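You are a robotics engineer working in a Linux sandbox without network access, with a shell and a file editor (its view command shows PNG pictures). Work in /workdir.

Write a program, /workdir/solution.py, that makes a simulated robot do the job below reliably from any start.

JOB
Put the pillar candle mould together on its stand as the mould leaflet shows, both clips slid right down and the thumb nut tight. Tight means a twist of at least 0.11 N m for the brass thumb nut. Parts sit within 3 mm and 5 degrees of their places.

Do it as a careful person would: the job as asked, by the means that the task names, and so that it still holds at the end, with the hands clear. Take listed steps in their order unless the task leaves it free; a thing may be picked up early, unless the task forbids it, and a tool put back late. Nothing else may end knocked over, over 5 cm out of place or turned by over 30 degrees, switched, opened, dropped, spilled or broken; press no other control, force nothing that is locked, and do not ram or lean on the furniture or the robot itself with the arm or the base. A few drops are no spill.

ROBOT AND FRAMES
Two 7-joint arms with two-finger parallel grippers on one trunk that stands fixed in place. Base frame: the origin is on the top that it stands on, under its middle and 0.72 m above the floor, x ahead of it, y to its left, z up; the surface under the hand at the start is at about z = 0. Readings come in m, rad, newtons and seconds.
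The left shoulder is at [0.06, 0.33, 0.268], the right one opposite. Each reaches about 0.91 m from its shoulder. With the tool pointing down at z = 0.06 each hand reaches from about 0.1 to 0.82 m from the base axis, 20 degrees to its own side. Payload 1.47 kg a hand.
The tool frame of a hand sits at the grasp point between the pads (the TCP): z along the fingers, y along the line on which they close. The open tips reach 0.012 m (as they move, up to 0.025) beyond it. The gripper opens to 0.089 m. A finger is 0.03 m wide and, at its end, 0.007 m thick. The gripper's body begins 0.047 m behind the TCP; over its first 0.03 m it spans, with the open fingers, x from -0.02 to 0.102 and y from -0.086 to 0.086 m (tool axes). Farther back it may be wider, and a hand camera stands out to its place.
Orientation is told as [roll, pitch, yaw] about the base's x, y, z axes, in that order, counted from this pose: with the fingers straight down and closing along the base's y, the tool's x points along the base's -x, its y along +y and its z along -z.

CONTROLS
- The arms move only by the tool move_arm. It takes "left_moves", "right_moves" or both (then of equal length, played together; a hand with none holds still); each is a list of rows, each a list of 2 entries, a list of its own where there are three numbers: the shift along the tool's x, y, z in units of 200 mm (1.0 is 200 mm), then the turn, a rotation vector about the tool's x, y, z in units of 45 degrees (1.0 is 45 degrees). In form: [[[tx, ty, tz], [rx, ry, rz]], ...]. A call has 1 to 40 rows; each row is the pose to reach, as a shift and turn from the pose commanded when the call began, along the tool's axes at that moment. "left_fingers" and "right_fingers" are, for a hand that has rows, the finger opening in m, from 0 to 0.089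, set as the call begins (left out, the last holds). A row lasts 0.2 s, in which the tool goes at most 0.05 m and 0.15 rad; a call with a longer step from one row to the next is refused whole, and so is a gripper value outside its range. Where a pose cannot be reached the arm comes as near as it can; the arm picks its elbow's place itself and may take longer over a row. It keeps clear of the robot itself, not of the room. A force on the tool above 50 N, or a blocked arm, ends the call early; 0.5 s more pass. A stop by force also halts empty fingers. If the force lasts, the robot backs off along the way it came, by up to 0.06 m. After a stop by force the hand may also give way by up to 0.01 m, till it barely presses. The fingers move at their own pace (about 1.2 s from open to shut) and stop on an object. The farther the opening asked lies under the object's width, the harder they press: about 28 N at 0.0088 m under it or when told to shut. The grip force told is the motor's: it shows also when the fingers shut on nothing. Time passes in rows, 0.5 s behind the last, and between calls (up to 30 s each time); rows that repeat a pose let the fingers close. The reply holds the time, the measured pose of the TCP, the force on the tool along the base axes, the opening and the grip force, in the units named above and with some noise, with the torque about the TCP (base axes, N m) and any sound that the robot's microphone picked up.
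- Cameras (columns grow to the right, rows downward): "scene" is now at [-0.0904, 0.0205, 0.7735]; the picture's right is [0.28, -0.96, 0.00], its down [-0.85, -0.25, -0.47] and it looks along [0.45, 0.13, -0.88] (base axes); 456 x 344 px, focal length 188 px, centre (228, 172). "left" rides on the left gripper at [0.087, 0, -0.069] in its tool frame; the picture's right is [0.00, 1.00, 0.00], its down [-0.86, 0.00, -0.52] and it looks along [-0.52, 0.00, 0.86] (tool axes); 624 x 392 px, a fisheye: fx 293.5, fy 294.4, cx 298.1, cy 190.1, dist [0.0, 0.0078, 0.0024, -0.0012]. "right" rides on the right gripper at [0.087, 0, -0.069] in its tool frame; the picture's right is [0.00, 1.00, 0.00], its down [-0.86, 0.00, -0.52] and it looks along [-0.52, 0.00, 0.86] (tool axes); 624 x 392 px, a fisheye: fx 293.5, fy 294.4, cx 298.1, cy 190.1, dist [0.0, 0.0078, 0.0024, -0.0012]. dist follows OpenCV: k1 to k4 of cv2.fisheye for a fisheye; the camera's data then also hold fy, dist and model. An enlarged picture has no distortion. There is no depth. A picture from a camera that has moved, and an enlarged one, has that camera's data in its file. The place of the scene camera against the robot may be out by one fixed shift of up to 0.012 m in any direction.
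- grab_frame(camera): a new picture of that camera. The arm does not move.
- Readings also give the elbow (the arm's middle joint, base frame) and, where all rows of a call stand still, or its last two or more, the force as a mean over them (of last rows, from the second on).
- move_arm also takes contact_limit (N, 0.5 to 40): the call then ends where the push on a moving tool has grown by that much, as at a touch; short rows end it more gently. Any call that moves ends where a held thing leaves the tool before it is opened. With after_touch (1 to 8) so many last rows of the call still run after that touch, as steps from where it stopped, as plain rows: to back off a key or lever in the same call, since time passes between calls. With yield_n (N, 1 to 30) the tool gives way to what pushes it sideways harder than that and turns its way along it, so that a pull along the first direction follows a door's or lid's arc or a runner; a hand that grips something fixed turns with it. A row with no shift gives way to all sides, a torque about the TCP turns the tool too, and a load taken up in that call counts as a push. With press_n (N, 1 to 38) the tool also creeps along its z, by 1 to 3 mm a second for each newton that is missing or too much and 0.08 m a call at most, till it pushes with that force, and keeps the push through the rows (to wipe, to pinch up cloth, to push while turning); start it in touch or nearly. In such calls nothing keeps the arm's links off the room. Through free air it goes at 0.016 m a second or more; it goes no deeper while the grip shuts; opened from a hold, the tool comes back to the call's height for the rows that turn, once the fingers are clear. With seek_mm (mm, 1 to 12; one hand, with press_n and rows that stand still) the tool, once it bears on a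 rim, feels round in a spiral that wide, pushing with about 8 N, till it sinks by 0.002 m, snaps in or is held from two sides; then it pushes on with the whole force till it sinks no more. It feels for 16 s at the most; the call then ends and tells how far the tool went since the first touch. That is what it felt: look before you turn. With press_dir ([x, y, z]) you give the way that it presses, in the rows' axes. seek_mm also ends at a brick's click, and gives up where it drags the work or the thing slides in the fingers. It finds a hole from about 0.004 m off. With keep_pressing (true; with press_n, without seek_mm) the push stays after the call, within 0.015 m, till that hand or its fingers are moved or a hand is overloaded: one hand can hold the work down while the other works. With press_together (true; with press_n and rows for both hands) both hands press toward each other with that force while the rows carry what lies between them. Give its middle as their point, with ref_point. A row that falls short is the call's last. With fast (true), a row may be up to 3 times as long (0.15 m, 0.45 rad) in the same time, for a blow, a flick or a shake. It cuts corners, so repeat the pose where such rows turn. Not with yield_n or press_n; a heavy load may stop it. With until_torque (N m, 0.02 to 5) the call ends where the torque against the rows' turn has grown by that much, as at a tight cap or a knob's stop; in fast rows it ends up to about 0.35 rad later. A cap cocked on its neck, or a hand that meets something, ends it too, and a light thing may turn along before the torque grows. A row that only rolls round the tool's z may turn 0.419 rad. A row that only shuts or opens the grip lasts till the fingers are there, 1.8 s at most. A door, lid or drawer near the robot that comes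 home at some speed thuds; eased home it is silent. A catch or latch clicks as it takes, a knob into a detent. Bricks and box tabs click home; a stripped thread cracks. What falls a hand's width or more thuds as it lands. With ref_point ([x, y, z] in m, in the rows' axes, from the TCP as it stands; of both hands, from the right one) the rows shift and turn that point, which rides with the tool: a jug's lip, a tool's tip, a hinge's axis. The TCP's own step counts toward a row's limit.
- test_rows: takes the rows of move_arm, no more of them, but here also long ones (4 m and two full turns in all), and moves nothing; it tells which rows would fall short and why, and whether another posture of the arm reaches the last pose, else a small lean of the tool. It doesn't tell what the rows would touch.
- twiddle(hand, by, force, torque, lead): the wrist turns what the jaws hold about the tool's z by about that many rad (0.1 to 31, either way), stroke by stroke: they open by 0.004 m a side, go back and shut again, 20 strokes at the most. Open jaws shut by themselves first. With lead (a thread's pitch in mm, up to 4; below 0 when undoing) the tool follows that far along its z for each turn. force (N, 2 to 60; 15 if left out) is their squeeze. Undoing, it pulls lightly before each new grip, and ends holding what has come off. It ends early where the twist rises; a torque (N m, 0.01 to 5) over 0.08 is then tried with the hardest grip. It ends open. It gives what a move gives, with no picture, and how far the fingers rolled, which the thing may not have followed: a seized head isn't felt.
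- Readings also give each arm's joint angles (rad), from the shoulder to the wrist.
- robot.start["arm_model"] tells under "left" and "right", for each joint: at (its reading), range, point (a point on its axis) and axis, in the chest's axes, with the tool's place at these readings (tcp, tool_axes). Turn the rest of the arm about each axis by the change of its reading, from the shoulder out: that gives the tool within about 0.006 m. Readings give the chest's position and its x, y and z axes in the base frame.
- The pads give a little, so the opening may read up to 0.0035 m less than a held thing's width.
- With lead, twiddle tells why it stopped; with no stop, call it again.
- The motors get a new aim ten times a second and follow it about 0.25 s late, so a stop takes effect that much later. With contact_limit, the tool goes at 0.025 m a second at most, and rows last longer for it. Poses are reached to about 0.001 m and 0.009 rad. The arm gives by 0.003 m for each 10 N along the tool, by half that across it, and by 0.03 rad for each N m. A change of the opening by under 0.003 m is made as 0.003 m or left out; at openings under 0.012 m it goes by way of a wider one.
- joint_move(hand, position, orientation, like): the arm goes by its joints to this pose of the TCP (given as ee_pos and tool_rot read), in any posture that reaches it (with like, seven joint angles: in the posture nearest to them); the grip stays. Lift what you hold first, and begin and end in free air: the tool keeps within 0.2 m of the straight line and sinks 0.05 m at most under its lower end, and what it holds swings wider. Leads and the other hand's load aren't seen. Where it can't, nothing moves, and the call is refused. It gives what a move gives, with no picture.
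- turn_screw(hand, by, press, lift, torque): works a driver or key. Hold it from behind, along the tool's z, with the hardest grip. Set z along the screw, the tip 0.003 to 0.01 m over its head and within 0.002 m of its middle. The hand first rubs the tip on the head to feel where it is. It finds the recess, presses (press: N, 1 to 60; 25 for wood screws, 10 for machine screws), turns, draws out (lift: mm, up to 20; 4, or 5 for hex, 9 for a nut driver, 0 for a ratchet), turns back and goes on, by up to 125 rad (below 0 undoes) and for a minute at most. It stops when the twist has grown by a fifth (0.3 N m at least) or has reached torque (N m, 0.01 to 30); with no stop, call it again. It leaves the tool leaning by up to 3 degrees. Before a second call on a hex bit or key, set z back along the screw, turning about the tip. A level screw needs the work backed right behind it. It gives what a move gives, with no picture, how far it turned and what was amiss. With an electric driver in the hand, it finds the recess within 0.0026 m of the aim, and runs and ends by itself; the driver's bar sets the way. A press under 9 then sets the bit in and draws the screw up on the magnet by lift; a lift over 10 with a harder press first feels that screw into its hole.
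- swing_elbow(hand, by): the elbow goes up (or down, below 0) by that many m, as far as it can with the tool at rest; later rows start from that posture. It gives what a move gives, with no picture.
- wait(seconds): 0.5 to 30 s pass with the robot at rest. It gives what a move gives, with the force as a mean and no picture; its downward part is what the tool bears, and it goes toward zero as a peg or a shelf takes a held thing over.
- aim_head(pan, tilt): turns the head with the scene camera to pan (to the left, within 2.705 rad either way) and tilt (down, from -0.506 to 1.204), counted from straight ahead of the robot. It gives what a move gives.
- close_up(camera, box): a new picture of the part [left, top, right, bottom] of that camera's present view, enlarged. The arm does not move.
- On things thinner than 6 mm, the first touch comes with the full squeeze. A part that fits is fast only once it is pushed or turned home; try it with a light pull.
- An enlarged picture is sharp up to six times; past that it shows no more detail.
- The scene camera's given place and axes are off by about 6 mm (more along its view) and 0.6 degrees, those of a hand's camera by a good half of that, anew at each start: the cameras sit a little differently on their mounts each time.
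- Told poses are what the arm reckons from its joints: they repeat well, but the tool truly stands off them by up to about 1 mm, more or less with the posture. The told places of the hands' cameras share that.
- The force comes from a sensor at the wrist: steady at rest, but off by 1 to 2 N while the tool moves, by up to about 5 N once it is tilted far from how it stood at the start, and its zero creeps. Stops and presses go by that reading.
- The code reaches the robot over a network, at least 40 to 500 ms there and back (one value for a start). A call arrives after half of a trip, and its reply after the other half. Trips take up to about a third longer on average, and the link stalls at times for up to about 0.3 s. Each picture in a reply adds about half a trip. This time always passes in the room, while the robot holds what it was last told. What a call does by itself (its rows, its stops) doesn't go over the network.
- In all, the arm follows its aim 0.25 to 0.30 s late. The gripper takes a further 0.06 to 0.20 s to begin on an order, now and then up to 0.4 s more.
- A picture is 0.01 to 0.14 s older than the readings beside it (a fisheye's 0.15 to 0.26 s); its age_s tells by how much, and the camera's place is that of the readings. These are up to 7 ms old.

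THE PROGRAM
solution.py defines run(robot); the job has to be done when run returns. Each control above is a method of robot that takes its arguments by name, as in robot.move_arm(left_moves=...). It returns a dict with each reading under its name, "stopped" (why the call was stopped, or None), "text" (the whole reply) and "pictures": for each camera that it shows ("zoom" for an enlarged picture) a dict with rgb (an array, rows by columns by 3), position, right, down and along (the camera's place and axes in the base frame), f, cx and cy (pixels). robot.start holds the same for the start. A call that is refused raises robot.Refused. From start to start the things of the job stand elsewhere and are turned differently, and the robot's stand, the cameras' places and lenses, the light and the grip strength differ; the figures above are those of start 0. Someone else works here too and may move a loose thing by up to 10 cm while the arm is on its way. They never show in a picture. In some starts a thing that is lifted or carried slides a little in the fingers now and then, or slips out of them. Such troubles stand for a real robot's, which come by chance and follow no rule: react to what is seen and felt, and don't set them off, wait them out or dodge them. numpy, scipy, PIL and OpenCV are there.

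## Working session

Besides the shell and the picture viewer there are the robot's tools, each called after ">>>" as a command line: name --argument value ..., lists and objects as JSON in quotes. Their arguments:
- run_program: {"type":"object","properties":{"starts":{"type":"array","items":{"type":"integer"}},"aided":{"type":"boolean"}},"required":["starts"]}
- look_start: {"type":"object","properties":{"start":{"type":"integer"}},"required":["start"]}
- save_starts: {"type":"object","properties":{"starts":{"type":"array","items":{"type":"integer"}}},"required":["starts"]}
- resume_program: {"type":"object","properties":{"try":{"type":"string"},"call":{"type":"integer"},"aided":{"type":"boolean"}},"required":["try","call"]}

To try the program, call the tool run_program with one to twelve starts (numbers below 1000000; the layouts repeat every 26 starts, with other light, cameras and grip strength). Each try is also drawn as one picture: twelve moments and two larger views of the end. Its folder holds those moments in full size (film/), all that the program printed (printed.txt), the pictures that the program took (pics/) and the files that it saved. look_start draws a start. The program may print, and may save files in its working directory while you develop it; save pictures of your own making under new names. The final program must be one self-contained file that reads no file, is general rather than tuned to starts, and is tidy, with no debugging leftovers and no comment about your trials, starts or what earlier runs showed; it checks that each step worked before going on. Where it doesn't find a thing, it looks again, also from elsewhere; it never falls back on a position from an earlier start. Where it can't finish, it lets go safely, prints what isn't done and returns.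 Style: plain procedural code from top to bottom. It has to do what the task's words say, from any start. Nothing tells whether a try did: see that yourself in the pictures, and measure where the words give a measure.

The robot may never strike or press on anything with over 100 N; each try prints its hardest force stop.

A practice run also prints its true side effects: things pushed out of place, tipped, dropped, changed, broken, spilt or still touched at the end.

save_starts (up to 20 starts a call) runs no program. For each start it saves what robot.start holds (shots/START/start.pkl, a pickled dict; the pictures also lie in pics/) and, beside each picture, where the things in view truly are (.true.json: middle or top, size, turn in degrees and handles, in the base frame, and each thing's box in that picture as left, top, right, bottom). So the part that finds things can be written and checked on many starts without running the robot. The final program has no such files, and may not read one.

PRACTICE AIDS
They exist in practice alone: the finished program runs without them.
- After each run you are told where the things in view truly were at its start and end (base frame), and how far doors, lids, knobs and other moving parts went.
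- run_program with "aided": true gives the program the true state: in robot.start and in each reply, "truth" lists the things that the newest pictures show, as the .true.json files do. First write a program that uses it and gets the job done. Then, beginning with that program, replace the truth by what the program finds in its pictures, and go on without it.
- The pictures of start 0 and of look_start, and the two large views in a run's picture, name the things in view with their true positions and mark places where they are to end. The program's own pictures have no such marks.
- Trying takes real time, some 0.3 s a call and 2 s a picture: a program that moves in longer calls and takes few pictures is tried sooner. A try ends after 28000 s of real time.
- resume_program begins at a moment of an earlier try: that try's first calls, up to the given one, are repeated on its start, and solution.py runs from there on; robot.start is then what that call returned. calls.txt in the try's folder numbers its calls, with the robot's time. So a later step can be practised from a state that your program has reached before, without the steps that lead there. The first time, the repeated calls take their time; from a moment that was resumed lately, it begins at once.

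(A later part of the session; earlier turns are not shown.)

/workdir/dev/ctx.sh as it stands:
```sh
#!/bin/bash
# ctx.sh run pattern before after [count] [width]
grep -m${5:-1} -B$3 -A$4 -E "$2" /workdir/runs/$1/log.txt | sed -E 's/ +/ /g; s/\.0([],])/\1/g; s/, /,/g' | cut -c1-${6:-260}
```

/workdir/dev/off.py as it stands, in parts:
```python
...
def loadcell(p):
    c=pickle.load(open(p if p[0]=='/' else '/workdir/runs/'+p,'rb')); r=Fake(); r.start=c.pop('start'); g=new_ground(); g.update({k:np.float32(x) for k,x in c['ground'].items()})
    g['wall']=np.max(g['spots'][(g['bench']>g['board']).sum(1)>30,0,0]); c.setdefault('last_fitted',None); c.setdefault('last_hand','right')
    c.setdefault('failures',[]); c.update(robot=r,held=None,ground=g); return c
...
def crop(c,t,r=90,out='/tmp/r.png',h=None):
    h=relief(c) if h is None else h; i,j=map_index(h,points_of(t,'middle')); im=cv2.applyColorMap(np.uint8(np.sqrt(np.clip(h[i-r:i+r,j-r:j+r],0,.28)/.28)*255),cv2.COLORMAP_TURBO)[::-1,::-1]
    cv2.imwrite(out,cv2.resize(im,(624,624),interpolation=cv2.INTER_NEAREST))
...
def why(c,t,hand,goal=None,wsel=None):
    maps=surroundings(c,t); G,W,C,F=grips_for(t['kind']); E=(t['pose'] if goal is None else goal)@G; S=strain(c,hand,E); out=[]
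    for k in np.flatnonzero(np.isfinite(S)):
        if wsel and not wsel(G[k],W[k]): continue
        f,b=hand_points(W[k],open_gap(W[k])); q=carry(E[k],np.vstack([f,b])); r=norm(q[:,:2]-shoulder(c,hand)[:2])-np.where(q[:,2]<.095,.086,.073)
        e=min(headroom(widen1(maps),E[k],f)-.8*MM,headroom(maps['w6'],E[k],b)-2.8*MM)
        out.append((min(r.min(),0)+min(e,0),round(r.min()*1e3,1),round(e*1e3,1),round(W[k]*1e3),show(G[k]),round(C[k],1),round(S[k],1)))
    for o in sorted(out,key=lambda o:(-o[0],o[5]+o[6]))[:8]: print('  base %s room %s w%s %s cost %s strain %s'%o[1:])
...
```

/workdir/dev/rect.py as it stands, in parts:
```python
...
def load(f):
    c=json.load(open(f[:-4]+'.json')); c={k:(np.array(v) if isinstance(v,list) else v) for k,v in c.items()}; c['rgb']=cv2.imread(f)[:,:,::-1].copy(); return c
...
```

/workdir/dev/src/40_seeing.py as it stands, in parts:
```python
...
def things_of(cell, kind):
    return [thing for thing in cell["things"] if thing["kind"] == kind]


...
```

>>> run_program --starts '[54,57,66,73,74,67,59,69,53,68,76,77]'

```text
start 54: the program ran to its end; ended at 1223 s after 513 calls; force stops 0; side effects: none; picture: runs/033_start54/film.png
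truly, at the start (base frame, m): red rubber seal middle [0.225, 0.317, 0.012], turned -175.0 degrees; mould half middle [0.193, 0.442, 0.015], turned 179.0 degrees; blue mould clip middle [0.311, -0.236, 0.041], turned -87.0 degrees; mould half middle [0.154, 0.185, 0.017], turned -55.0 degrees; blue mould clip middle [0.308, -0.171, 0.041], turned -87.0 degrees; yellow pouring collar middle [0.334, 0.245, 0.019], turned 55.0 degrees; centring bar middle [0.218, -0.278, 0.011], turned -53.0 degrees; brass thumb nut middle [0.196, -0.368, 0.006], turned 62.0 degrees; mould leaflet middle [0.532, -0.31, 0.133], turned -86.0 degrees; mould clip board middle [0.261, -0.238, 0.012], turned -87.0 degrees; mould stand middle [0.235, -0.04, 0.066], turned -90.0 degrees
truly, at the end (base frame, m): red rubber seal middle [0.235, -0.04, 0.02], turned 119.0 degrees; mould half middle [0.222, -0.04, 0.054], turned 90.0 degrees; blue mould clip middle [0.235, -0.001, 0.057], turned 90.0 degrees; mould half middle [0.249, -0.04, 0.054], turned -90.0 degrees; blue mould clip middle [0.234, -0.078, 0.057], turned -90.0 degrees; yellow pouring collar middle [0.235, -0.041, 0.099], turned 20.0 degrees; centring bar middle [0.235, -0.04, 0.117], turned -90.0 degrees; brass thumb nut middle [0.235, -0.04, 0.128], turned 158.0 degrees; drilled craft stick middle [0.32, 0.498, 0.015], turned -90.0 degrees; sticky-footed wick middle [0.2, 0.501, 0.037], turned 0.0 degrees; drilled craft stick middle [0.32, 0.546, 0.015], turned -90.0 degrees; mould leaflet middle [0.532, -0.31, 0.133], turned -86.0 degrees; sticky-footed wick middle [0.2, 0.547, 0.037], turned 0.0 degrees; mould shell board middle [0.266, 0.295, 0.003], turned -87.0 degrees; stick board middle [0.32, 0.57, 0.007], turned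 -90.0 degrees; drilled craft stick middle [0.32, 0.594, 0.015], turned -90.0 degrees
Setback: a part slipped out of the fingers on the way.
Setback: a part slipped out of the fingers on the way.
The mould is assembled and the nut is tight.

start 57: the program ran to its end; ended at 993 s after 348 calls; force stops 0; side effects: none; picture: runs/033_start57/film.png
truly, at the start (base frame, m): red rubber seal middle [0.309, 0.228, 0.012], turned 69.0 degrees; mould half middle [0.272, 0.294, 0.046], turned -174.0 degrees; blue mould clip middle [0.36, -0.314, 0.041], turned -89.0 degrees; mould half middle [0.428, 0.247, 0.014], turned 97.0 degrees; blue mould clip middle [0.359, -0.249, 0.041], turned -89.0 degrees; yellow pouring collar middle [0.22, 0.228, 0.019], turned 7.0 degrees; centring bar middle [0.214, -0.374, 0.009], turned -62.0 degrees; brass thumb nut middle [0.303, -0.402, 0.012], turned 27.0 degrees; mould stand middle [0.285, -0.09, 0.066], turned -90.0 degrees; mould leaflet middle [0.588, -0.389, 0.133], turned -86.0 degrees; mould clip board middle [0.31, -0.315, 0.012], turned -89.0 degrees; mould shell board middle [0.294, 0.28, 0.003], turned -88.0 degrees
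truly, at the end (base frame, m): red rubber seal middle [0.285, -0.089, 0.02], turned 30.0 degrees; mould half middle [0.299, -0.09, 0.054], turned -90.0 degrees; blue mould clip middle [0.285, -0.053, 0.057], turned 90.0 degrees; mould half middle [0.271, -0.09, 0.054], turned 90.0 degrees; blue mould clip middle [0.285, -0.128, 0.057], turned -90.0 degrees; yellow pouring collar middle [0.285, -0.09, 0.099], turned -10.0 degrees; centring bar middle [0.285, -0.089, 0.117], turned -89.0 degrees; brass thumb nut middle [0.285, -0.09, 0.128], turned 71.0 degrees; sticky-footed wick middle [0.25, 0.451, 0.037], turned 0.0 degrees; drilled craft stick middle [0.37, 0.448, 0.015], turned -90.0 degrees; sticky-footed wick middle [0.25, 0.497, 0.037], turned 0.0 degrees; drilled craft stick middle [0.37, 0.496, 0.015], turned -90.0 degrees; sticky-footed wick middle [0.25, 0.543, 0.037], turned 0.0 degrees; drilled craft stick middle [0.37, 0.544, 0.015], turned -90.0 degrees; stick board middle [0.37, 0.52, 0.007], turned -90.0 degrees; mould clip board middle [0.31, -0.315, 0.012], turned -89.0 degrees
Setback: a part slipped out of the fingers on the way.
The mould is assembled and the nut is tight.

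start 66: the program did not end by itself; ended at 609 s after 257 calls; force stops 0; side effects: none; picture: runs/033_start66/film.png
truly, at the start (base frame, m): red rubber seal middle [0.17, 0.306, 0.011], turned -65.0 degrees; mould half middle [0.213, 0.452, 0.016], turned 4.0 degrees; blue mould clip middle [0.293, -0.29, 0.041], turned -96.0 degrees; mould half middle [0.256, 0.239, 0.046], turned 63.0 degrees; blue mould clip middle [0.3, -0.226, 0.041], turned -96.0 degrees; yellow pouring collar middle [0.332, 0.207, 0.019], turned 93.0 degrees; centring bar middle [0.164, -0.263, 0.011], turned 163.0 degrees; brass thumb nut middle [0.235, -0.31, 0.012], turned 160.0 degrees; mould leaflet middle [0.494, -0.324, 0.133], turned -100.0 degrees; mould stand middle [0.235, -0.04, 0.066], turned -90.0 degrees; mould clip board middle [0.243, -0.285, 0.012], turned -96.0 degrees
truly, at the end (base frame, m): red rubber seal middle [0.235, -0.04, 0.02], turned -149.0 degrees; mould half middle [0.249, -0.041, 0.054], turned -90.0 degrees; blue mould clip middle [0.236, -0.003, 0.057], turned 90.0 degrees; mould half middle [0.222, -0.04, 0.054], turned 90.0 degrees; blue mould clip middle [0.235, -0.079, 0.057], turned -90.0 degrees; yellow pouring collar middle [0.332, 0.207, 0.019], turned 93.0 degrees; centring bar middle [0.164, -0.263, 0.011], turned 163.0 degrees; brass thumb nut middle [0.235, -0.31, 0.012], turned 160.0 degrees; mould leaflet middle [0.494, -0.324, 0.133], turned -100.0 degrees; drilled craft stick middle [0.32, 0.498, 0.015], turned -90.0 degrees; sticky-footed wick middle [0.2, 0.501, 0.037], turned 0.0 degrees; drilled craft stick middle [0.32, 0.546, 0.015], turned -90.0 degrees; sticky-footed wick middle [0.2, 0.547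, 0.037], turned 0.0 degrees; stick board middle [0.32, 0.57, 0.007], turned -90.0 degrees; mould shell board middle [0.26, 0.285, 0.003], turned -90.0 degrees; drilled craft stick middle [0.32, 0.594, 0.015], turned -90.0 degrees

start 73: the program ran to its end; ended at 872 s after 344 calls; force stops 0; side effects: none; picture: runs/033_start73/film.png
truly, at the start (base frame, m): red rubber seal middle [0.278, 0.25, 0.012], turned 97.0 degrees; mould half middle [0.2, 0.368, 0.046], turned -164.0 degrees; blue mould clip middle [0.296, -0.243, 0.041], turned -83.0 degrees; mould half middle [0.372, 0.362, 0.014], turned 100.0 degrees; blue mould clip middle [0.288, -0.178, 0.041], turned -83.0 degrees; yellow pouring collar middle [0.173, 0.198, 0.017], turned 145.0 degrees; centring bar middle [0.328, -0.18, 0.009], turned 93.0 degrees; brass thumb nut middle [0.198, -0.34, 0.012], turned -174.0 degrees; mould leaflet middle [0.472, -0.279, 0.133], turned -92.0 degrees; mould stand middle [0.235, -0.04, 0.066], turned -90.0 degrees; mould clip board middle [0.246, -0.249, 0.012], turned -83.0 degrees; mould shell board middle [0.255, 0.278, 0.003], turned -81.0 degrees
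truly, at the end (base frame, m): red rubber seal middle [0.235, -0.04, 0.02], turned 56.0 degrees; mould half middle [0.221, -0.041, 0.054], turned 90.0 degrees; blue mould clip middle [0.235, -0.003, 0.057], turned 90.0 degrees; mould half middle [0.249, -0.041, 0.054], turned -90.0 degrees; blue mould clip middle [0.236, -0.079, 0.057], turned -90.0 degrees; yellow pouring collar middle [0.235, -0.041, 0.099], turned 140.0 degrees; centring bar middle [0.235, -0.04, 0.117], turned 90.0 degrees; brass thumb nut middle [0.235, -0.04, 0.128], turned -134.0 degrees; drilled craft stick middle [0.32, 0.498, 0.015], turned -90.0 degrees; mould leaflet middle [0.472, -0.279, 0.133], turned -92.0 degrees; sticky-footed wick middle [0.2, 0.501, 0.037], turned 0.0 degrees; drilled craft stick middle [0.32, 0.546, 0.015], turned -90.0 degrees; sticky-footed wick middle [0.2, 0.547, 0.037], turned 0.0 degrees; stick board middle [0.32, 0.57, 0.007], turned -90.0 degrees; drilled craft stick middle [0.32, 0.594, 0.015], turned -90.0 degrees; mould shell board middle [0.255, 0.278, 0.003], turned -81.0 degrees
The mould is assembled and the nut is tight.

start 74: the program ran to its end; ended at 835 s after 325 calls; force stops 0; side effects: none; picture: runs/033_start74/film.png
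truly, at the start (base frame, m): red rubber seal middle [0.231, 0.3, 0.012], turned -103.0 degrees; mould half middle [0.346, 0.236, 0.014], turned 99.0 degrees; blue mould clip middle [0.26, -0.2, 0.041], turned -90.0 degrees; mould half middle [0.162, 0.406, 0.046], turned 114.0 degrees; blue mould clip middle [0.26, -0.135, 0.041], turned -90.0 degrees; yellow pouring collar middle [0.112, 0.23, 0.016], turned -114.0 degrees; centring bar middle [0.262, -0.245, 0.011], turned -178.0 degrees; brass thumb nut middle [0.164, -0.259, 0.012], turned 101.0 degrees; mould leaflet middle [0.51, -0.263, 0.133], turned -86.0 degrees; mould clip board middle [0.21, -0.2, 0.012], turned -90.0 degrees; mould stand middle [0.185, 0.01, 0.066], turned -90.0 degrees
truly, at the end (base frame, m): red rubber seal middle [0.185, 0.01, 0.02], turned -178.0 degrees; mould half middle [0.199, 0.009, 0.054], turned -90.0 degrees; blue mould clip middle [0.185, 0.047, 0.057], turned 90.0 degrees; mould half middle [0.171, 0.009, 0.054], turned 90.0 degrees; blue mould clip middle [0.185, -0.028, 0.057], turned -90.0 degrees; yellow pouring collar middle [0.185, 0.009, 0.099], turned -129.0 degrees; centring bar middle [0.185, 0.01, 0.117], turned 90.0 degrees; brass thumb nut middle [0.185, 0.01, 0.128], turned 130.0 degrees; drilled craft stick middle [0.27, 0.548, 0.015], turned -90.0 degrees; mould leaflet middle [0.51, -0.263, 0.133], turned -86.0 degrees; mould shell board middle [0.21, 0.335, 0.003], turned -90.0 degrees; drilled craft stick middle [0.27, 0.596, 0.015], turned -90.0 degrees; sticky-footed wick middle [0.15, 0.551, 0.037], turned 0.0 degrees; stick board middle [0.27, 0.62, 0.007], turned -90.0 degrees; drilled craft stick middle [0.27, 0.644, 0.015], turned -90.0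 degrees; sticky-footed wick middle [0.15, 0.597, 0.037], turned 0.0 degrees
The mould is assembled and the nut is tight.

start 67: the program ran to its end; ended at 1049 s after 464 calls; force stops 0; side effects: none; picture: runs/033_start67/film.png
truly, at the start (base frame, m): red rubber seal middle [0.298, 0.165, 0.01], turned -150.0 degrees; blue mould clip middle [0.309, -0.255, 0.041], turned -86.0 degrees; mould half middle [0.227, 0.242, 0.046], turned 174.0 degrees; blue mould clip middle [0.304, -0.19, 0.041], turned -86.0 degrees; yellow pouring collar middle [0.329, 0.242, 0.019], turned -90.0 degrees; centring bar middle [0.335, -0.369, 0.008], turned 5.0 degrees; brass thumb nut middle [0.218, -0.362, 0.012], turned -75.0 degrees; mould leaflet middle [0.537, -0.274, 0.133], turned -86.0 degrees; mould stand middle [0.235, -0.04, 0.066], turned -90.0 degrees; mould clip board middle [0.259, -0.258, 0.012], turned -86.0 degrees
truly, at the end (base frame, m): red rubber seal middle [0.235, -0.04, 0.02], turned -117.0 degrees; mould half middle [0.221, -0.041, 0.054], turned 90.0 degrees; blue mould clip middle [0.235, -0.002, 0.057], turned 90.0 degrees; mould half middle [0.249, -0.041, 0.054], turned -90.0 degrees; blue mould clip middle [0.235, -0.078, 0.057], turned -89.0 degrees; yellow pouring collar middle [0.236, -0.04, 0.099], turned -135.0 degrees; centring bar middle [0.235, -0.04, 0.117], turned 90.0 degrees; brass thumb nut middle [0.235, -0.04, 0.128], turned -19.0 degrees; drilled craft stick middle [0.32, 0.498, 0.015], turned -90.0 degrees; sticky-footed wick middle [0.2, 0.501, 0.037], turned 0.0 degrees; drilled craft stick middle [0.32, 0.546, 0.015], turned -90.0 degrees; sticky-footed wick middle [0.2, 0.547, 0.037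], turned 0.0 degrees; stick board middle [0.32, 0.57, 0.007], turned -90.0 degrees; drilled craft stick middle [0.32, 0.594, 0.015], turned -90.0 degrees; mould shell board middle [0.26, 0.285, 0.003], turned -90.0 degrees; mould leaflet middle [0.537, -0.274, 0.133], turned -86.0 degrees
Setback: there is no way to grip the half.
The mould is assembled and the nut is tight.

start 59: the program ran to its end; ended at 778 s after 626 calls; force stops 0; side effects: none; picture: runs/033_start59/film.png
truly, at the start (base frame, m): red rubber seal middle [0.275, -0.184, 0.012], turned 173.0 degrees; mould half middle [0.121, 0.004, 0.046], turned 69.0 degrees; blue mould clip middle [0.25, -0.635, 0.041], turned -80.0 degrees; mould half middle [0.262, -0.048, 0.046], turned 0.0 degrees; blue mould clip middle [0.239, -0.571, 0.041], turned -80.0 degrees; yellow pouring collar middle [0.14, -0.093, 0.019], turned -126.0 degrees; centring bar middle [0.124, -0.684, 0.011], turned -58.0 degrees; brass thumb nut middle [0.18, -0.703, 0.012], turned 10.0 degrees; mould clip board middle [0.201, -0.643, 0.012], turned -80.0 degrees; mould shell board middle [0.197, -0.084, 0.003], turned -95.0 degrees; drilled craft stick middle [0.27, 0.148, 0.015], turned -90.0 degrees; drilled craft stick middle [0.27, 0.196, 0.015], turned -90.0 degrees; sticky-footed wick middle [0.15, 0.151, 0.037], turned 0.0 degrees; stick board middle [0.27, 0.22, 0.007], turned -90.0 degrees; drilled craft stick middle [0.27, 0.244, 0.015], turned -90.0 degrees; sticky-footed wick middle [0.15, 0.197, 0.037], turned 0.0 degrees
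truly, at the end (base frame, m): red rubber seal middle [0.186, -0.39, 0.02], turned 147.0 degrees; mould half middle [0.08, 0.154, 0.014], turned -32.0 degrees; blue mould clip middle [0.25, -0.635, 0.041], turned -80.0 degrees; mould half middle [0.171, -0.39, 0.054], turned 90.0 degrees; blue mould clip middle [0.239, -0.571, 0.041], turned -80.0 degrees; yellow pouring collar middle [0.14, -0.093, 0.019], turned -126.0 degrees; centring bar middle [0.124, -0.684, 0.011], turned -58.0 degrees; brass thumb nut middle [0.18, -0.703, 0.012], turned 10.0 degrees; drilled craft stick middle [0.27, 0.292, 0.015], turned -90.0 degrees; mould stand middle [0.185, -0.39, 0.066], turned -90.0 degrees; pouring board middle [0.2, 0.5, 0.009], turned -90.0 degrees; drilled craft stick middle [0.27, 0.244, 0.015], turned -90.0 degrees; sticky-footed wick middle [0.15, 0.29, 0.037], turned 0.0 degrees; stick board middle [0.27, 0.22, 0.007], turned -90.0 degrees; drilled craft stick middle [0.27, 0.196, 0.015], turned -90.0 degrees; sticky-footed wick middle [0.15, 0.244, 0.037], turned 0.0 degrees
Setback: the seal is not between the fingers.
Setback: a part slipped out of the fingers on the way.
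Setback: there is no way to grip the half.
Setback: there is no way to grip the half.
Setback: there is no way to grip the half.
Setback: there is no way to grip the half.
Setback: there is no way to grip the half.
Setback: there is no way to grip the half.
Setback: there is no way to grip the half.

start 69: the program ran to its end; ended at 794 s after 312 calls; force stops 0; side effects: none; picture: runs/033_start69/film.png
truly, at the start (base frame, m): red rubber seal middle [0.296, -0.204, 0.012], turned 165.0 degrees; mould half middle [0.192, -0.05, 0.046], turned -125.0 degrees; blue mould clip middle [0.293, -0.643, 0.041], turned -81.0 degrees; mould half middle [0.316, -0.062, 0.046], turned 171.0 degrees; blue mould clip middle [0.282, -0.578, 0.041], turned -81.0 degrees; yellow pouring collar middle [0.172, -0.225, 0.016], turned -56.0 degrees; centring bar middle [0.225, -0.61, 0.011], turned 179.0 degrees; brass thumb nut middle [0.184, -0.755, 0.012], turned 50.0 degrees; mould clip board middle [0.244, -0.651, 0.012], turned -81.0 degrees; drilled craft stick middle [0.32, 0.098, 0.015], turned -90.0 degrees; drilled craft stick middle [0.32, 0.146, 0.015], turned -90.0 degrees; mould shell board middle [0.266, -0.13, 0.003], turned -92.0 degrees; stick board middle [0.32, 0.17, 0.007], turned -90.0 degrees; drilled craft stick middle [0.32, 0.194, 0.015], turned -90.0 degrees; mould stand middle [0.235, -0.44, 0.066], turned -90.0 degrees; sticky-footed wick middle [0.2, 0.101, 0.037], turned 0.0 degrees
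truly, at the end (base frame, m): red rubber seal middle [0.236, -0.44, 0.02], turned 83.0 degrees; mould half middle [0.249, -0.441, 0.054], turned -90.0 degrees; blue mould clip middle [0.236, -0.402, 0.057], turned 89.0 degrees; mould half middle [0.222, -0.441, 0.054], turned 90.0 degrees; blue mould clip middle [0.235, -0.479, 0.057], turned -90.0 degrees; yellow pouring collar middle [0.235, -0.441, 0.099], turned -156.0 degrees; centring bar middle [0.235, -0.44, 0.117], turned 90.0 degrees; brass thumb nut middle [0.235, -0.44, 0.128], turned 94.0 degrees; pouring board middle [0.25, 0.45, 0.009], turned -90.0 degrees; mould stand middle [0.235, -0.44, 0.066], turned -90.0 degrees; drilled craft stick middle [0.32, 0.242, 0.015], turned -90.0 degrees; sticky-footed wick middle [0.2, 0.239, 0.037], turned 0.0 degrees; drilled craft stick middle [0.32, 0.194, 0.015], turned -90.0 degrees; mould clip board middle [0.244, -0.651, 0.012], turned -81.0 degrees; sticky-footed wick middle [0.2, 0.193, 0.037], turned 0.0 degrees; stick board middle [0.32, 0.17, 0.007], turned -90.0 degrees
Setback: the seal is not between the fingers.
The mould is assembled and the nut is tight.

start 53: the program ran to its end; ended at 907 s after 327 calls; force stops 0; side effects: none; picture: runs/033_start53/film.png
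truly, at the start (base frame, m): red rubber seal middle [0.251, 0.248, 0.012], turned 75.0 degrees; mould half middle [0.177, 0.417, 0.046], turned -140.0 degrees; blue mould clip middle [0.26, -0.2, 0.041], turned -90.0 degrees; mould half middle [0.245, 0.372, 0.046], turned -88.0 degrees; blue mould clip middle [0.26, -0.135, 0.041], turned -90.0 degrees; yellow pouring collar middle [0.137, 0.224, 0.017], turned 115.0 degrees; centring bar middle [0.179, -0.14, 0.011], turned 103.0 degrees; brass thumb nut middle [0.135, -0.259, 0.012], turned 176.0 degrees; mould leaflet middle [0.515, -0.227, 0.133], turned -88.0 degrees; mould stand middle [0.185, 0.01, 0.066], turned -90.0 degrees; mould clip board middle [0.21, -0.2, 0.012], turned -90.0 degrees; mould shell board middle [0.212, 0.323, 0.003], turned -88.0 degrees
truly, at the end (base frame, m): red rubber seal middle [0.185, 0.01, 0.02], turned 28.0 degrees; mould half middle [0.171, 0.01, 0.054], turned 91.0 degrees; blue mould clip middle [0.184, 0.047, 0.057], turned 90.0 degrees; mould half middle [0.199, 0.01, 0.054], turned -90.0 degrees; blue mould clip middle [0.185, -0.028, 0.057], turned -90.0 degrees; yellow pouring collar middle [0.185, 0.01, 0.099], turned 80.0 degrees; centring bar middle [0.185, 0.01, 0.117], turned 90.0 degrees; brass thumb nut middle [0.185, 0.01, 0.128], turned -175.0 degrees; drilled craft stick middle [0.27, 0.548, 0.015], turned -90.0 degrees; mould shell board middle [0.212, 0.323, 0.003], turned -88.0 degrees; drilled craft stick middle [0.27, 0.596, 0.015], turned -90.0 degrees; mould leaflet middle [0.515, -0.227, 0.133], turned -88.0 degrees; sticky-footed wick middle [0.15, 0.551, 0.037], turned 0.0 degrees; stick board middle [0.27, 0.62, 0.007], turned -90.0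 degrees; drilled craft stick middle [0.27, 0.644, 0.015], turned -90.0 degrees; sticky-footed wick middle [0.15, 0.597, 0.037], turned 0.0 degrees
The mould is assembled and the nut is tight.

start 68: the program ran to its end; ended at 993 s after 423 calls; force stops 0; side effects: none; picture: runs/033_start68/film.png
truly, at the start (base frame, m): red rubber seal middle [0.301, 0.199, 0.012], turned 133.0 degrees; mould half middle [0.24, 0.338, 0.046], turned 5.0 degrees; blue mould clip middle [0.297, -0.244, 0.041], turned -82.0 degrees; mould half middle [0.324, 0.339, 0.046], turned -115.0 degrees; blue mould clip middle [0.288, -0.18, 0.041], turned -82.0 degrees; yellow pouring collar middle [0.195, 0.247, 0.019], turned -25.0 degrees; centring bar middle [0.183, -0.22, 0.011], turned -131.0 degrees; brass thumb nut middle [0.217, -0.37, 0.01], turned 39.0 degrees; mould leaflet middle [0.536, -0.348, 0.133], turned -90.0 degrees; mould stand middle [0.235, -0.04, 0.066], turned -90.0 degrees; mould shell board middle [0.271, 0.3, 0.003], turned -94.0 degrees; mould clip board middle [0.248, -0.252, 0.012], turned -82.0 degrees
truly, at the end (base frame, m): red rubber seal middle [0.235, -0.04, 0.02], turned 103.0 degrees; mould half middle [0.221, -0.041, 0.054], turned 90.0 degrees; blue mould clip middle [0.236, -0.003, 0.057], turned 91.0 degrees; mould half middle [0.249, -0.041, 0.054], turned -89.0 degrees; blue mould clip middle [0.235, -0.079, 0.057], turned -90.0 degrees; yellow pouring collar middle [0.235, -0.041, 0.099], turned -86.0 degrees; centring bar middle [0.235, -0.04, 0.117], turned -90.0 degrees; brass thumb nut middle [0.235, -0.04, 0.128], turned 149.0 degrees; drilled craft stick middle [0.32, 0.498, 0.015], turned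 -90.0 degrees; sticky-footed wick middle [0.2, 0.501, 0.037], turned 0.0 degrees; drilled craft stick middle [0.32, 0.546, 0.015], turned -90.0 degrees; mould leaflet middle [0.536, -0.348, 0.133], turned -90.0 degrees; sticky-footed wick middle [0.2, 0.547, 0.037], turned 0.0 degrees; mould shell board middle [0.271, 0.3, 0.003], turned -94.0 degrees; stick board middle [0.32, 0.57, 0.007], turned -90.0 degrees; drilled craft stick middle [0.32, 0.594, 0.015], turned -90.0 degrees
Setback: a part slipped out of the fingers on the way.
Setback: a part slipped out of the fingers on the way.
The mould is assembled and the nut is tight.

start 76: the program ran to its end; ended at 902 s after 360 calls; force stops 0; side effects: none; picture: runs/033_start76/film.png
truly, at the start (base frame, m): red rubber seal middle [0.332, 0.19, 0.012], turned 47.0 degrees; mould half middle [0.253, 0.381, 0.045], turned 101.0 degrees; blue mould clip middle [0.301, -0.271, 0.041], turned -90.0 degrees; mould half middle [0.307, 0.336, 0.046], turned 73.0 degrees; blue mould clip middle [0.3, -0.206, 0.041], turned -90.0 degrees; yellow pouring collar middle [0.2, 0.227, 0.019], turned -122.0 degrees; centring bar middle [0.31, -0.36, 0.011], turned -157.0 degrees; brass thumb nut middle [0.169, -0.316, 0.012], turned 176.0 degrees; mould leaflet middle [0.471, -0.323, 0.133], turned -88.0 degrees; mould stand middle [0.235, -0.04, 0.066], turned -90.0 degrees; mould shell board middle [0.272, 0.273, 0.003], turned -93.0 degrees; mould clip board middle [0.251, -0.271, 0.012], turned -90.0 degrees
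truly, at the end (base frame, m): red rubber seal middle [0.235, -0.04, 0.02], turned 15.0 degrees; mould half middle [0.249, -0.04, 0.054], turned -90.0 degrees; blue mould clip middle [0.235, -0.002, 0.057], turned 90.0 degrees; mould half middle [0.222, -0.04, 0.054], turned 90.0 degrees; blue mould clip middle [0.236, -0.078, 0.057], turned -90.0 degrees; yellow pouring collar middle [0.235, -0.041, 0.099], turned 152.0 degrees; centring bar middle [0.235, -0.04, 0.117], turned -90.0 degrees; brass thumb nut middle [0.235, -0.04, 0.128], turned -128.0 degrees; mould leaflet middle [0.471, -0.323, 0.133], turned -88.0 degrees; drilled craft stick middle [0.32, 0.498, 0.015], turned -90.0 degrees; sticky-footed wick middle [0.2, 0.501, 0.037], turned 0.0 degrees; drilled craft stick middle [0.32, 0.546, 0.015], turned -90.0 degrees; sticky-footed wick middle [0.2, 0.547, 0.037], turned 0.0 degrees; stick board middle [0.32, 0.57, 0.007], turned -90.0 degrees; drilled craft stick middle [0.32, 0.594, 0.015], turned -90.0 degrees; mould shell board middle [0.272, 0.273, 0.003], turned -93.0 degrees
Setback: the nut did not come up with the hand.
The mould is assembled and the nut is tight.

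start 77: the program ran to its end; ended at 790 s after 322 calls; force stops 0; side effects: none; picture: runs/033_start77/film.png
truly, at the start (base frame, m): red rubber seal middle [0.359, 0.257, 0.011], turned 10.0 degrees; mould half middle [0.218, 0.349, 0.046], turned -26.0 degrees; blue mould clip middle [0.306, -0.263, 0.041], turned -100.0 degrees; mould half middle [0.339, 0.338, 0.045], turned -154.0 degrees; blue mould clip middle [0.317, -0.199, 0.041], turned -100.0 degrees; yellow pouring collar middle [0.179, 0.215, 0.018], turned -103.0 degrees; centring bar middle [0.187, -0.215, 0.011], turned -154.0 degrees; brass thumb nut middle [0.242, -0.286, 0.012], turned -15.0 degrees; mould leaflet middle [0.505, -0.295, 0.133], turned -93.0 degrees; mould clip board middle [0.257, -0.255, 0.012], turned -100.0 degrees; mould stand middle [0.235, -0.04, 0.066], turned -90.0 degrees; mould shell board middle [0.267, 0.251, 0.003], turned -87.0 degrees
truly, at the end (base frame, m): red rubber seal middle [0.235, -0.04, 0.02], turned -43.0 degrees; mould half middle [0.221, -0.041, 0.054], turned 90.0 degrees; blue mould clip middle [0.235, -0.003, 0.057], turned 89.0 degrees; mould half middle [0.249, -0.041, 0.054], turned -90.0 degrees; blue mould clip middle [0.235, -0.079, 0.057], turned -91.0 degrees; yellow pouring collar middle [0.235, -0.04, 0.099], turned -135.0 degrees; centring bar middle [0.235, -0.04, 0.117], turned -90.0 degrees; brass thumb nut middle [0.235, -0.04, 0.128], turned 11.0 degrees; drilled craft stick middle [0.32, 0.498, 0.015], turned -90.0 degrees; mould leaflet middle [0.505, -0.295, 0.133], turned -93.0 degrees; sticky-footed wick middle [0.2, 0.501, 0.037], turned 0.0 degrees; drilled craft stick middle [0.32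, 0.546, 0.015], turned -90.0 degrees; sticky-footed wick middle [0.2, 0.547, 0.037], turned 0.0 degrees; stick board middle [0.32, 0.57, 0.007], turned -90.0 degrees; drilled craft stick middle [0.32, 0.594, 0.015], turned -90.0 degrees; sticky-footed wick middle [0.2, 0.593, 0.037], turned 0.0 degrees
The mould is assembled and the nut is tight.
```

```bash
cd /workdir; tail -12 runs/033_start66/log.txt | cut -c1-220; tail -5 runs/033_start66/calls.txt; cat runs/033_start66/printed.txt | tail; ls -la runs/033_start66 | tail -8; ls runs/033_start66 | grep -v "^m[0-9]\|^w[0-9]\|^cell"; df -h /workdir /tmp; free -m
```

```text
[239]     m056 clip  0.81 d=0.6mm 0.9deg [293.1, -289.5, 5.2] [0.2, -0.1, -96.7]  
[242]     m057 clip held 0.81 d=0.9mm 0.8deg [293.3, -290.5, 35.4] [-0.3, 0.0, -96.1]  
[242]   fit_on
[245]     m058 clip held 0.84 d=1.5mm 1.3deg [235.8, -2.6, 107.4] [0.0, 1.3, 89.6]  
[246]     sight [0.2, 0.1, -0.1]
[246]   lower_into
[251]       move right [236.4, 7.5, 81.1] err [1.6, 1.4, 0.6] F [-2.9, -3.7, 14.9] open 0.0189 {'press_n': 15.0} elbow 0.56
[252]       move right [235.9, 6.9, 81.3] err [-0.5, -0.6, 0.2] F [0.0, 0.4, 4.2] open 0.0189 {} elbow 0.56
[254]       move right [235.4, 5.9, 139.5] err [-1.0, -1.6, -1.6] F [0.1, -0.3, 0.0] open 0.0292 {} elbow 0.56
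[255]     m059 clip  0.86 d=3.1mm 0.9deg [236.1, -4.1, 20.5] [0.0, -0.6, 90.1]  
[257] ADVANCE clip t=608.7 real=783
[257] ADVANCE collar t=608.7 real=783
253 595.3 s move_arm
254 597.9 s move_arm
255 598.1 s close_up
256 605.6 s move_arm
257 608.7 s move_arm
-rw-r--r--   1 agent agent   95170 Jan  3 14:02 solution.py
-rw-r--r--   1 agent agent  746483 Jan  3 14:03 w35.pkl
-rw-r--r--   1 agent agent  747283 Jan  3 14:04 w43.pkl
-rw-r--r--   1 agent agent  747673 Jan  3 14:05 w48.pkl
-rw-r--r--   1 agent agent  747673 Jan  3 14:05 w52.pkl
-rw-r--r--   1 agent agent  746282 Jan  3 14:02 w6.pkl
-rw-r--r--   1 agent agent  748275 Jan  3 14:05 w60.pkl
-rw-r--r--   1 agent agent  748470 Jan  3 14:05 w64.pkl
calls.txt
film
film.png
log.txt
pics
printed.txt
relief.png
solution.py
Filesystem      Size  Used Avail Use% Mounted on
/dev/vda        252G   13G   69G  16% /
/dev/vda        252G   13G   69G  16% /
               total        used        free      shared  buff/cache   available
Mem:            3984         299        3750          13         116        3684
Swap:              0           0           0
```

```bash
cd /workdir && bash dev/ctx.sh 033_start59 "slipped out" 14 45 1 220; echo =====; bash dev/ctx.sh 033_start67 "no way to grip" 42 12 1 200 | grep -v look_from
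```

```text
[136] move right [183.2,-389.4,97.5] err [2.1,-0.2,-0.2] F [0.2,0,4.6] open 0.0805 {'press_n': 6.0} elbow 0.52
[137] move right [182.8,-389.7,97.5] err [-0.4,-0.3,0] F [0.9,0.6,2.8] open 0.0805 {} elbow 0.52
[140] m039 half 0.88 d=0.3mm 0.5deg [184.7,-389.8,14.1] [0.4,-0.1,90.4] sure 72 
[141] ADVANCE half t=261.3 real=366
[141] ADVANCE half t=261.3 real=366
[141] fitting_plan half [134,-1.2,5.8] [0.6,-0.2,69.3] 2.5s NONE
[143] shifting_plan half [134,-1.2,5.8] [0.6,-0.2,69.3] 19.1s right w 5 grip [-47,2.9,81.6] [180,0,0] goal [369.6,-284.4,0] [0,0,-45] tilts [1,0]
[143] pick_up
[145] m040 collar 0.96 d=0.6mm 0.1deg [139.7,-93.6,5.7] [0,0,-7.7] 
[146] m041 half 0.92 d=0.5mm 0.6deg [133.9,-0.9,6.3] [0.1,0,69.4] sure 52 
[149] m042 half 0.88 d=0.4mm 0.1deg [134,-1,5.9] [-0,0,69.5] sure 78 
[152] m043 half held 0.83 d=1.3mm 0.7deg [132.4,-1.5,35.8] [0.4,0.1,70.1] sure 78 
[152] set_down
[153] move right [114.3,-44.2,286] err [-224.5,205.2,173.8] F [0.1,0.1,0.1] open 0.0 {} elbow 0.49 heard: thud stopped in row 8 (right hand): the held thing left the tool; the commanded pose is now the measured one
[153] PRINT Setback: a part slipped out of the fingers on the way.
[153] recover
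[157] ADVANCE half t=298.2 real=416
[157] inspect
[158] refused right 6 right hand would fall short: row 5,6 (row 5: the arm would meet the robot's body; short by 0.045 m and 0.279 rad; no clear posture reaches the last pose from here)
[161] m044 half 0.92 d=0.5mm 0.3deg [185,-390.2,14] [0.1,-0,90.4] sure 105 
[162] look_from right (-55,0.27)
[166] m045 collar 0.93 d=0.7mm 0.1deg [140,-93.8,6.3] [-0,0.1,-7.7] 
[167] m046 search half 0.43 v=1.0 [208.9,156,23.2] [-83.1,17.6,92.2] 1.5s
[168] m047 search half 0.27 v=1.0 [-6.7,12.5,-5.7] [-5.2,8,-107.3] 2.1s
[169] m048 search half 0.87 v=1.0 [58.5,119.8,26.9] [-90,0.7,-32.2] 1.6s
[169] look_from right (-10,0.27)
[172] look_from right (35,0.27)
[176] m049 clip 0.86 d=1.4mm 0.1deg [239.7,-570.6,9.3] [-0.3,-0.2,-80.5] 
[177] m050 clip 0.85 d=0.3mm 0.0deg [249.7,-635,5.2] [-0,-0.1,-80.3] 
[178] m051 nut 0.89 d=0.2mm 0.4deg [181.8,-701.2,9.2] [-0.3,-0.3,7] 
[179] m052 bar 0.93 d=0.3mm 0.0deg [124.5,-683.9,5.8] [0.8,-0.1,121.9] sure 0 
[180] ADVANCE half t=323.6 real=454
[180] inspect
[181] refused right 10 right hand would fall short: row 8,9,10 (row 8: the arm would meet the other arm; short by 0.025 m and 0.035 rad; no clear posture reaches the last pose from here; it does with the tool turned by [
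[182] refused right 10 right hand would fall short: row 7,8,9 (row 7: the arm would meet the robot's body; short by 0.007 m and 0.367 rad; another posture of the arm reaches the last pose)
[183] refused right 10 right hand would fall short: row 9,10 (row 9: the arm would meet the other arm; short by 0.065 m and 0.14 rad; no clear posture reaches the last pose from here; it does with the tool turned by [0.5
[184] refused right 10 right hand would fall short: row 9,10 (row 9: the arm would meet the other arm; short by 0.028 m and 0.017 rad; no clear posture reaches the last pose from here; it does with the tool turned by [0.
[185] refused right 10 right hand would fall short: row 8,9,10 (row 8: the arm would meet the robot's body; short by 0.015 m and 0.733 rad; no clear posture reaches the last pose from here; it does with the tool turned b
[186] refused right 10 right hand would fall short: row 8,9,10 (row 8: the arm would meet the other arm; short by 0.026 m and 0.07 rad; no clear posture reaches the last pose from here)
[189] m053 half 0.85 d=0.6mm 0.3deg [58.8,119.9,27.5] [-90.2,0.5,-32.2] sure 0 
[190] fitting_plan half [58.8,119.9,27.5] [-90.2,0.5,-32.2] 0.0s NONE
[191] refused right 21 right hand would fall short: row 13 (row 13: the arm would meet the other arm; short by 0.005 m and 0.0 rad; another posture of the arm reaches the last pose)
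[192] refused right 21 right hand would fall short: row 13 (row 13: the arm would meet the other arm; short by 0.005 m and 0.0 rad; another posture of the arm reaches the last pose)
[193] refused right 21 right hand would fall short: row 11,12 (row 11: the arm would meet the other arm; short by 0.019 m and 0.0 rad; another posture of the arm reaches the last pose)
[194] refused right 21 right hand would fall short: row 9,13 (row 9: the arm would meet the other arm; short by 0.005 m and 0.0 rad; another posture of the arm reaches the last pose)
[195] refused right 21 right hand would fall short: row 11,12 (row 11: the arm would meet the other arm; short by 0.019 m and 0.0 rad; another posture of the arm reaches the last pose)
[196] refused right 21 right hand would fall short: row 9,13 (row 9: the arm would meet the other arm; short by 0.005 m and 0.0 rad; another posture of the arm reaches the last pose)
[197] refused right 21 right hand would fall short: row 9,10,11,12,13,14,15,16,17,18 (row 9: the arm would meet the other arm; short by 0.03 m and 0.087 rad; another posture of the arm reaches the last pose)
[198] refused right 21 right hand would fall short: row 9,10,11,12,13,14,15,16 (row 9: the arm would meet the other arm; short by 0.03 m and 0.087 rad; another posture of the arm reaches the last pose)
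[199] refused right 21 right hand would fall short: row 7,8,9,10,11,12,13,14,15 (row 7: the arm would meet the robot's body; short by 0.008 m and 0.436 rad; another posture of the arm reaches the last pose)
[200] refused right 21 right hand would fall short: row 7,8,9,10,11,12,13,14,15 (row 7: the arm would meet the robot's body; short by 0.008 m and 0.436 rad; another posture of the arm reaches the last pose)
[201] refused right 21 right hand would fall short: row 9,10,11,12,13,14 (row 9: the arm would meet the other arm; short by 0.041 m and 0.017 rad; another posture of the arm reaches the last pose)
[202] refused right 21 right hand would fall short: row 9,10,11,12,13,14 (row 9: the arm would meet the other arm; short by 0.041 m and 0.017 rad; another posture of the arm reaches the last pose)
[202] shifting_plan half [58.8,119.9,27.5] [-90.2,0.5,-32.2] 14.5s NONE
[202] look_from right (-32,0.21)
[206] m054 search half 0.26 v=1.0 [541.8,-490.4,26.1] [92.2,-4.8,-86.4] 2.3s
[207] m055 search half 0.37 v=1.0 [4.8,-2.4,37.9] [-34.6,-12.2,-139.5] 3.0s
[207] look_from right (12,0.21)
[210] look_from right (62,0.24)
[214] m056 search half 0.97 v=0.1 [4.3,-322.9,1.6] [0,0.2,-65] 1.4s
=====
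[102] m019 seal 0.97 d=0.7mm 0.1deg [234.7,-39.9,14.4] [-0,0.1,30] 
[104] ADVANCE half t=234.8 real=292
[104] inspect
[105] refused left 5 left hand would fall short: row 4,5 (row 4: the arm would meet the robot's body; short by 0.024 m and 0.14 rad; no clear posture reaches the last pose from here; it does with the 
[106] refused left 5 left hand would fall short: row 4,5 (row 4: the arm would meet the robot's body; short by 0.013 m and 0.0 rad; no clear posture reaches the last pose from here; it does with the t
[107] refused left 6 left hand would fall short: row 5,6 (row 5: the arm would meet the robot's body; short by 0.004 m and 0.017 rad; no clear posture reaches the last pose from here; it does with the
[108] refused left 5 left hand would fall short: row 4,5 (row 4: the arm would meet the robot's body; short by 0.026 m and 0.0 rad; another posture of the arm reaches the last pose)
[109] refused left 6 left hand would fall short: row 4,5,6 (row 4: the arm would meet the robot's body; short by 0.018 m and 0.087 rad; no clear posture reaches the last pose from here; it does with t
[110] refused left 5 left hand would fall short: row 4,5 (row 4: the arm would meet the robot's body; short by 0.007 m and 0.035 rad; no clear posture reaches the last pose from here; it does with the
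[113] m020 half 0.82 d=1.7mm 0.3deg [179.7,401.1,-0.2] [89.9,-0.3,-126.8] sure 41 
[115] fitting_plan half [228.4,256.1,6.6] [-0.3,-0.1,173.7] 63.7s left w 80 grip [0,6,82.5] [180,15,90] goal [234.9,-40.6,15.6] [-3,0,-89.9] tilts [15,18]
[115] pick_up
[117] m021 collar 0.98 d=0.8mm 0.0deg [328.5,242.5,6.1] [-0.1,-0,0.5] 
[118] m022 half 0.73 d=1.2mm 0.3deg [180.6,400.4,0.3] [90,0,-126.7] sure 41 
[119] m023 half 0.86 d=0.5mm 0.2deg [228.7,256.5,6.4] [-0.1,-0,173.7] sure 56 
[122] m024 half 0.82 d=0.4mm 0.1deg [228.8,256.6,6] [-0.1,-0,173.7] sure 96 
[125] m025 half held 0.80 d=0.7mm 0.0deg [227.9,257.1,35.6] [-0.1,-0,173.7] sure 96 
[125] fit_on
[127] m026 half held 0.84 d=0.9mm 0.1deg [234.6,-39.9,144.2] [-3.1,-0,-89.8] sure 96 
[128] sight [-0.6,0.7,-0.3]
[128] lower_into
[134] move left [245.2,-40.8,97.7] err [0.2,-0.6,-0.1] F [-1.5,1.4,5.2] open 0.0804 {'press_n': 6.0} elbow 0.55
[138] m027 half 0.87 d=0.2mm 0.1deg [234.8,-40.5,14.1] [-0,0,-90] sure 132 
[139] ADVANCE half t=308.0 real=422
[139] ADVANCE half t=308.0 real=422
[139] fitting_plan half [180.6,400.4,0.3] [90,0,-126.7] 0.0s NONE
[139] shifting_plan half [180.6,400.4,0.3] [90,0,-126.7] 2.9s NONE
[143] m028 search half 0.73 v=1.0 [181.2,399.1,2.1] [90.2,-0.2,-126.8] 2.1s
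[186] PRINT Setback: there is no way to grip the half.
[186] recover
[186] ADVANCE half t=369.8 real=486
[189] unseen clip
[190] m029 collar 0.97 d=0.7mm 0.1deg [328.5,241.8,6.3] [0,-0.1,0.5] 
[194] m030 half 0.77 d=1.1mm 0.7deg [181.6,399.9,2.8] [90.8,0.1,-126.7] sure 0 
[202] m031 clip 0.85 d=0.6mm 0.1deg [304.6,-191,5.6] [-0,-0.2,-85.8] 
[203] m032 clip 0.81 d=0.3mm 0.1deg [308.9,-256.1,5] [-0,-0.2,-85.9] 
```

```bash
cd /workdir && cat > /tmp/t.py <<'EOF'
exec(open('/workdir/dev/off.py').read())
c=loadcell('033_start67/cell139.pkl'); t=[t for t in things_of(c,'half') if t['pose'][2,2]<.7][0]; crop(c,t,110,'/tmp/r.png'); why(c,t,'left')
v=pickle.load(open(sorted(glob.glob('/workdir/runs/033_start67/w*.pkl'),key=lambda p:int(p.split('/w')[-1][:-4]))[3],'rb'))[0]
im=cv2.resize(v['rgb'][170:392,120:480,::-1],None,fx=3.4667,fy=3.4667,interpolation=cv2.INTER_CUBIC)[:,:1248]; im=np.uint8(255*(im/255)**0.6)
a=np.hstack([cv2.imread('/tmp/r.png'),cv2.resize(cv2.imread('/workdir/runs/033_start67/m028.jpg'),(624,624))])
cv2.imwrite('/tmp/a.png',cv2.resize(np.vstack([a,im]),None,fx=.8,fy=.8,interpolation=cv2.INTER_AREA))
EOF
python3 /tmp/t.py
```

```text
  base 20.6 room -3.1 w80 [-7.8, 40.3, 40.0] [-90.0, 0.0, -170.0] cost 2.9 strain 1.1
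  base 24.5 room -3.8 w80 [-11.7, 39.6, 40.0] [-90.0, 0.0, -170.0] cost 3.0 strain 1.0
  base 28.5 room -4.5 w80 [-15.7, 38.9, 40.0] [-90.0, 0.0, -170.0] cost 3.2 strain 0.9
  base 20.3 room -4.6 w80 [-7.5, 38.8, 40.0] [-90.0, 0.0, -170.0] cost 2.0 strain 1.1
  base 30.9 room -4.9 w80 [-18.1, 38.5, 40.0] [-90.0, 0.0, -170.0] cost 3.2 strain 0.9
  base 24.3 room -5.3 w80 [-11.5, 38.1, 40.0] [-90.0, 0.0, -170.0] cost 2.1 strain 1.0
  base 20.2 room -5.5 w80 [-7.3, 37.9, 40.0] [-90.0, 0.0, -170.0] cost 1.7 strain 1.1
  base 28.2 room -5.9 w80 [-15.4, 37.4, 40.0] [-90.0, 0.0, -170.0] cost 2.3 strain 0.9
```

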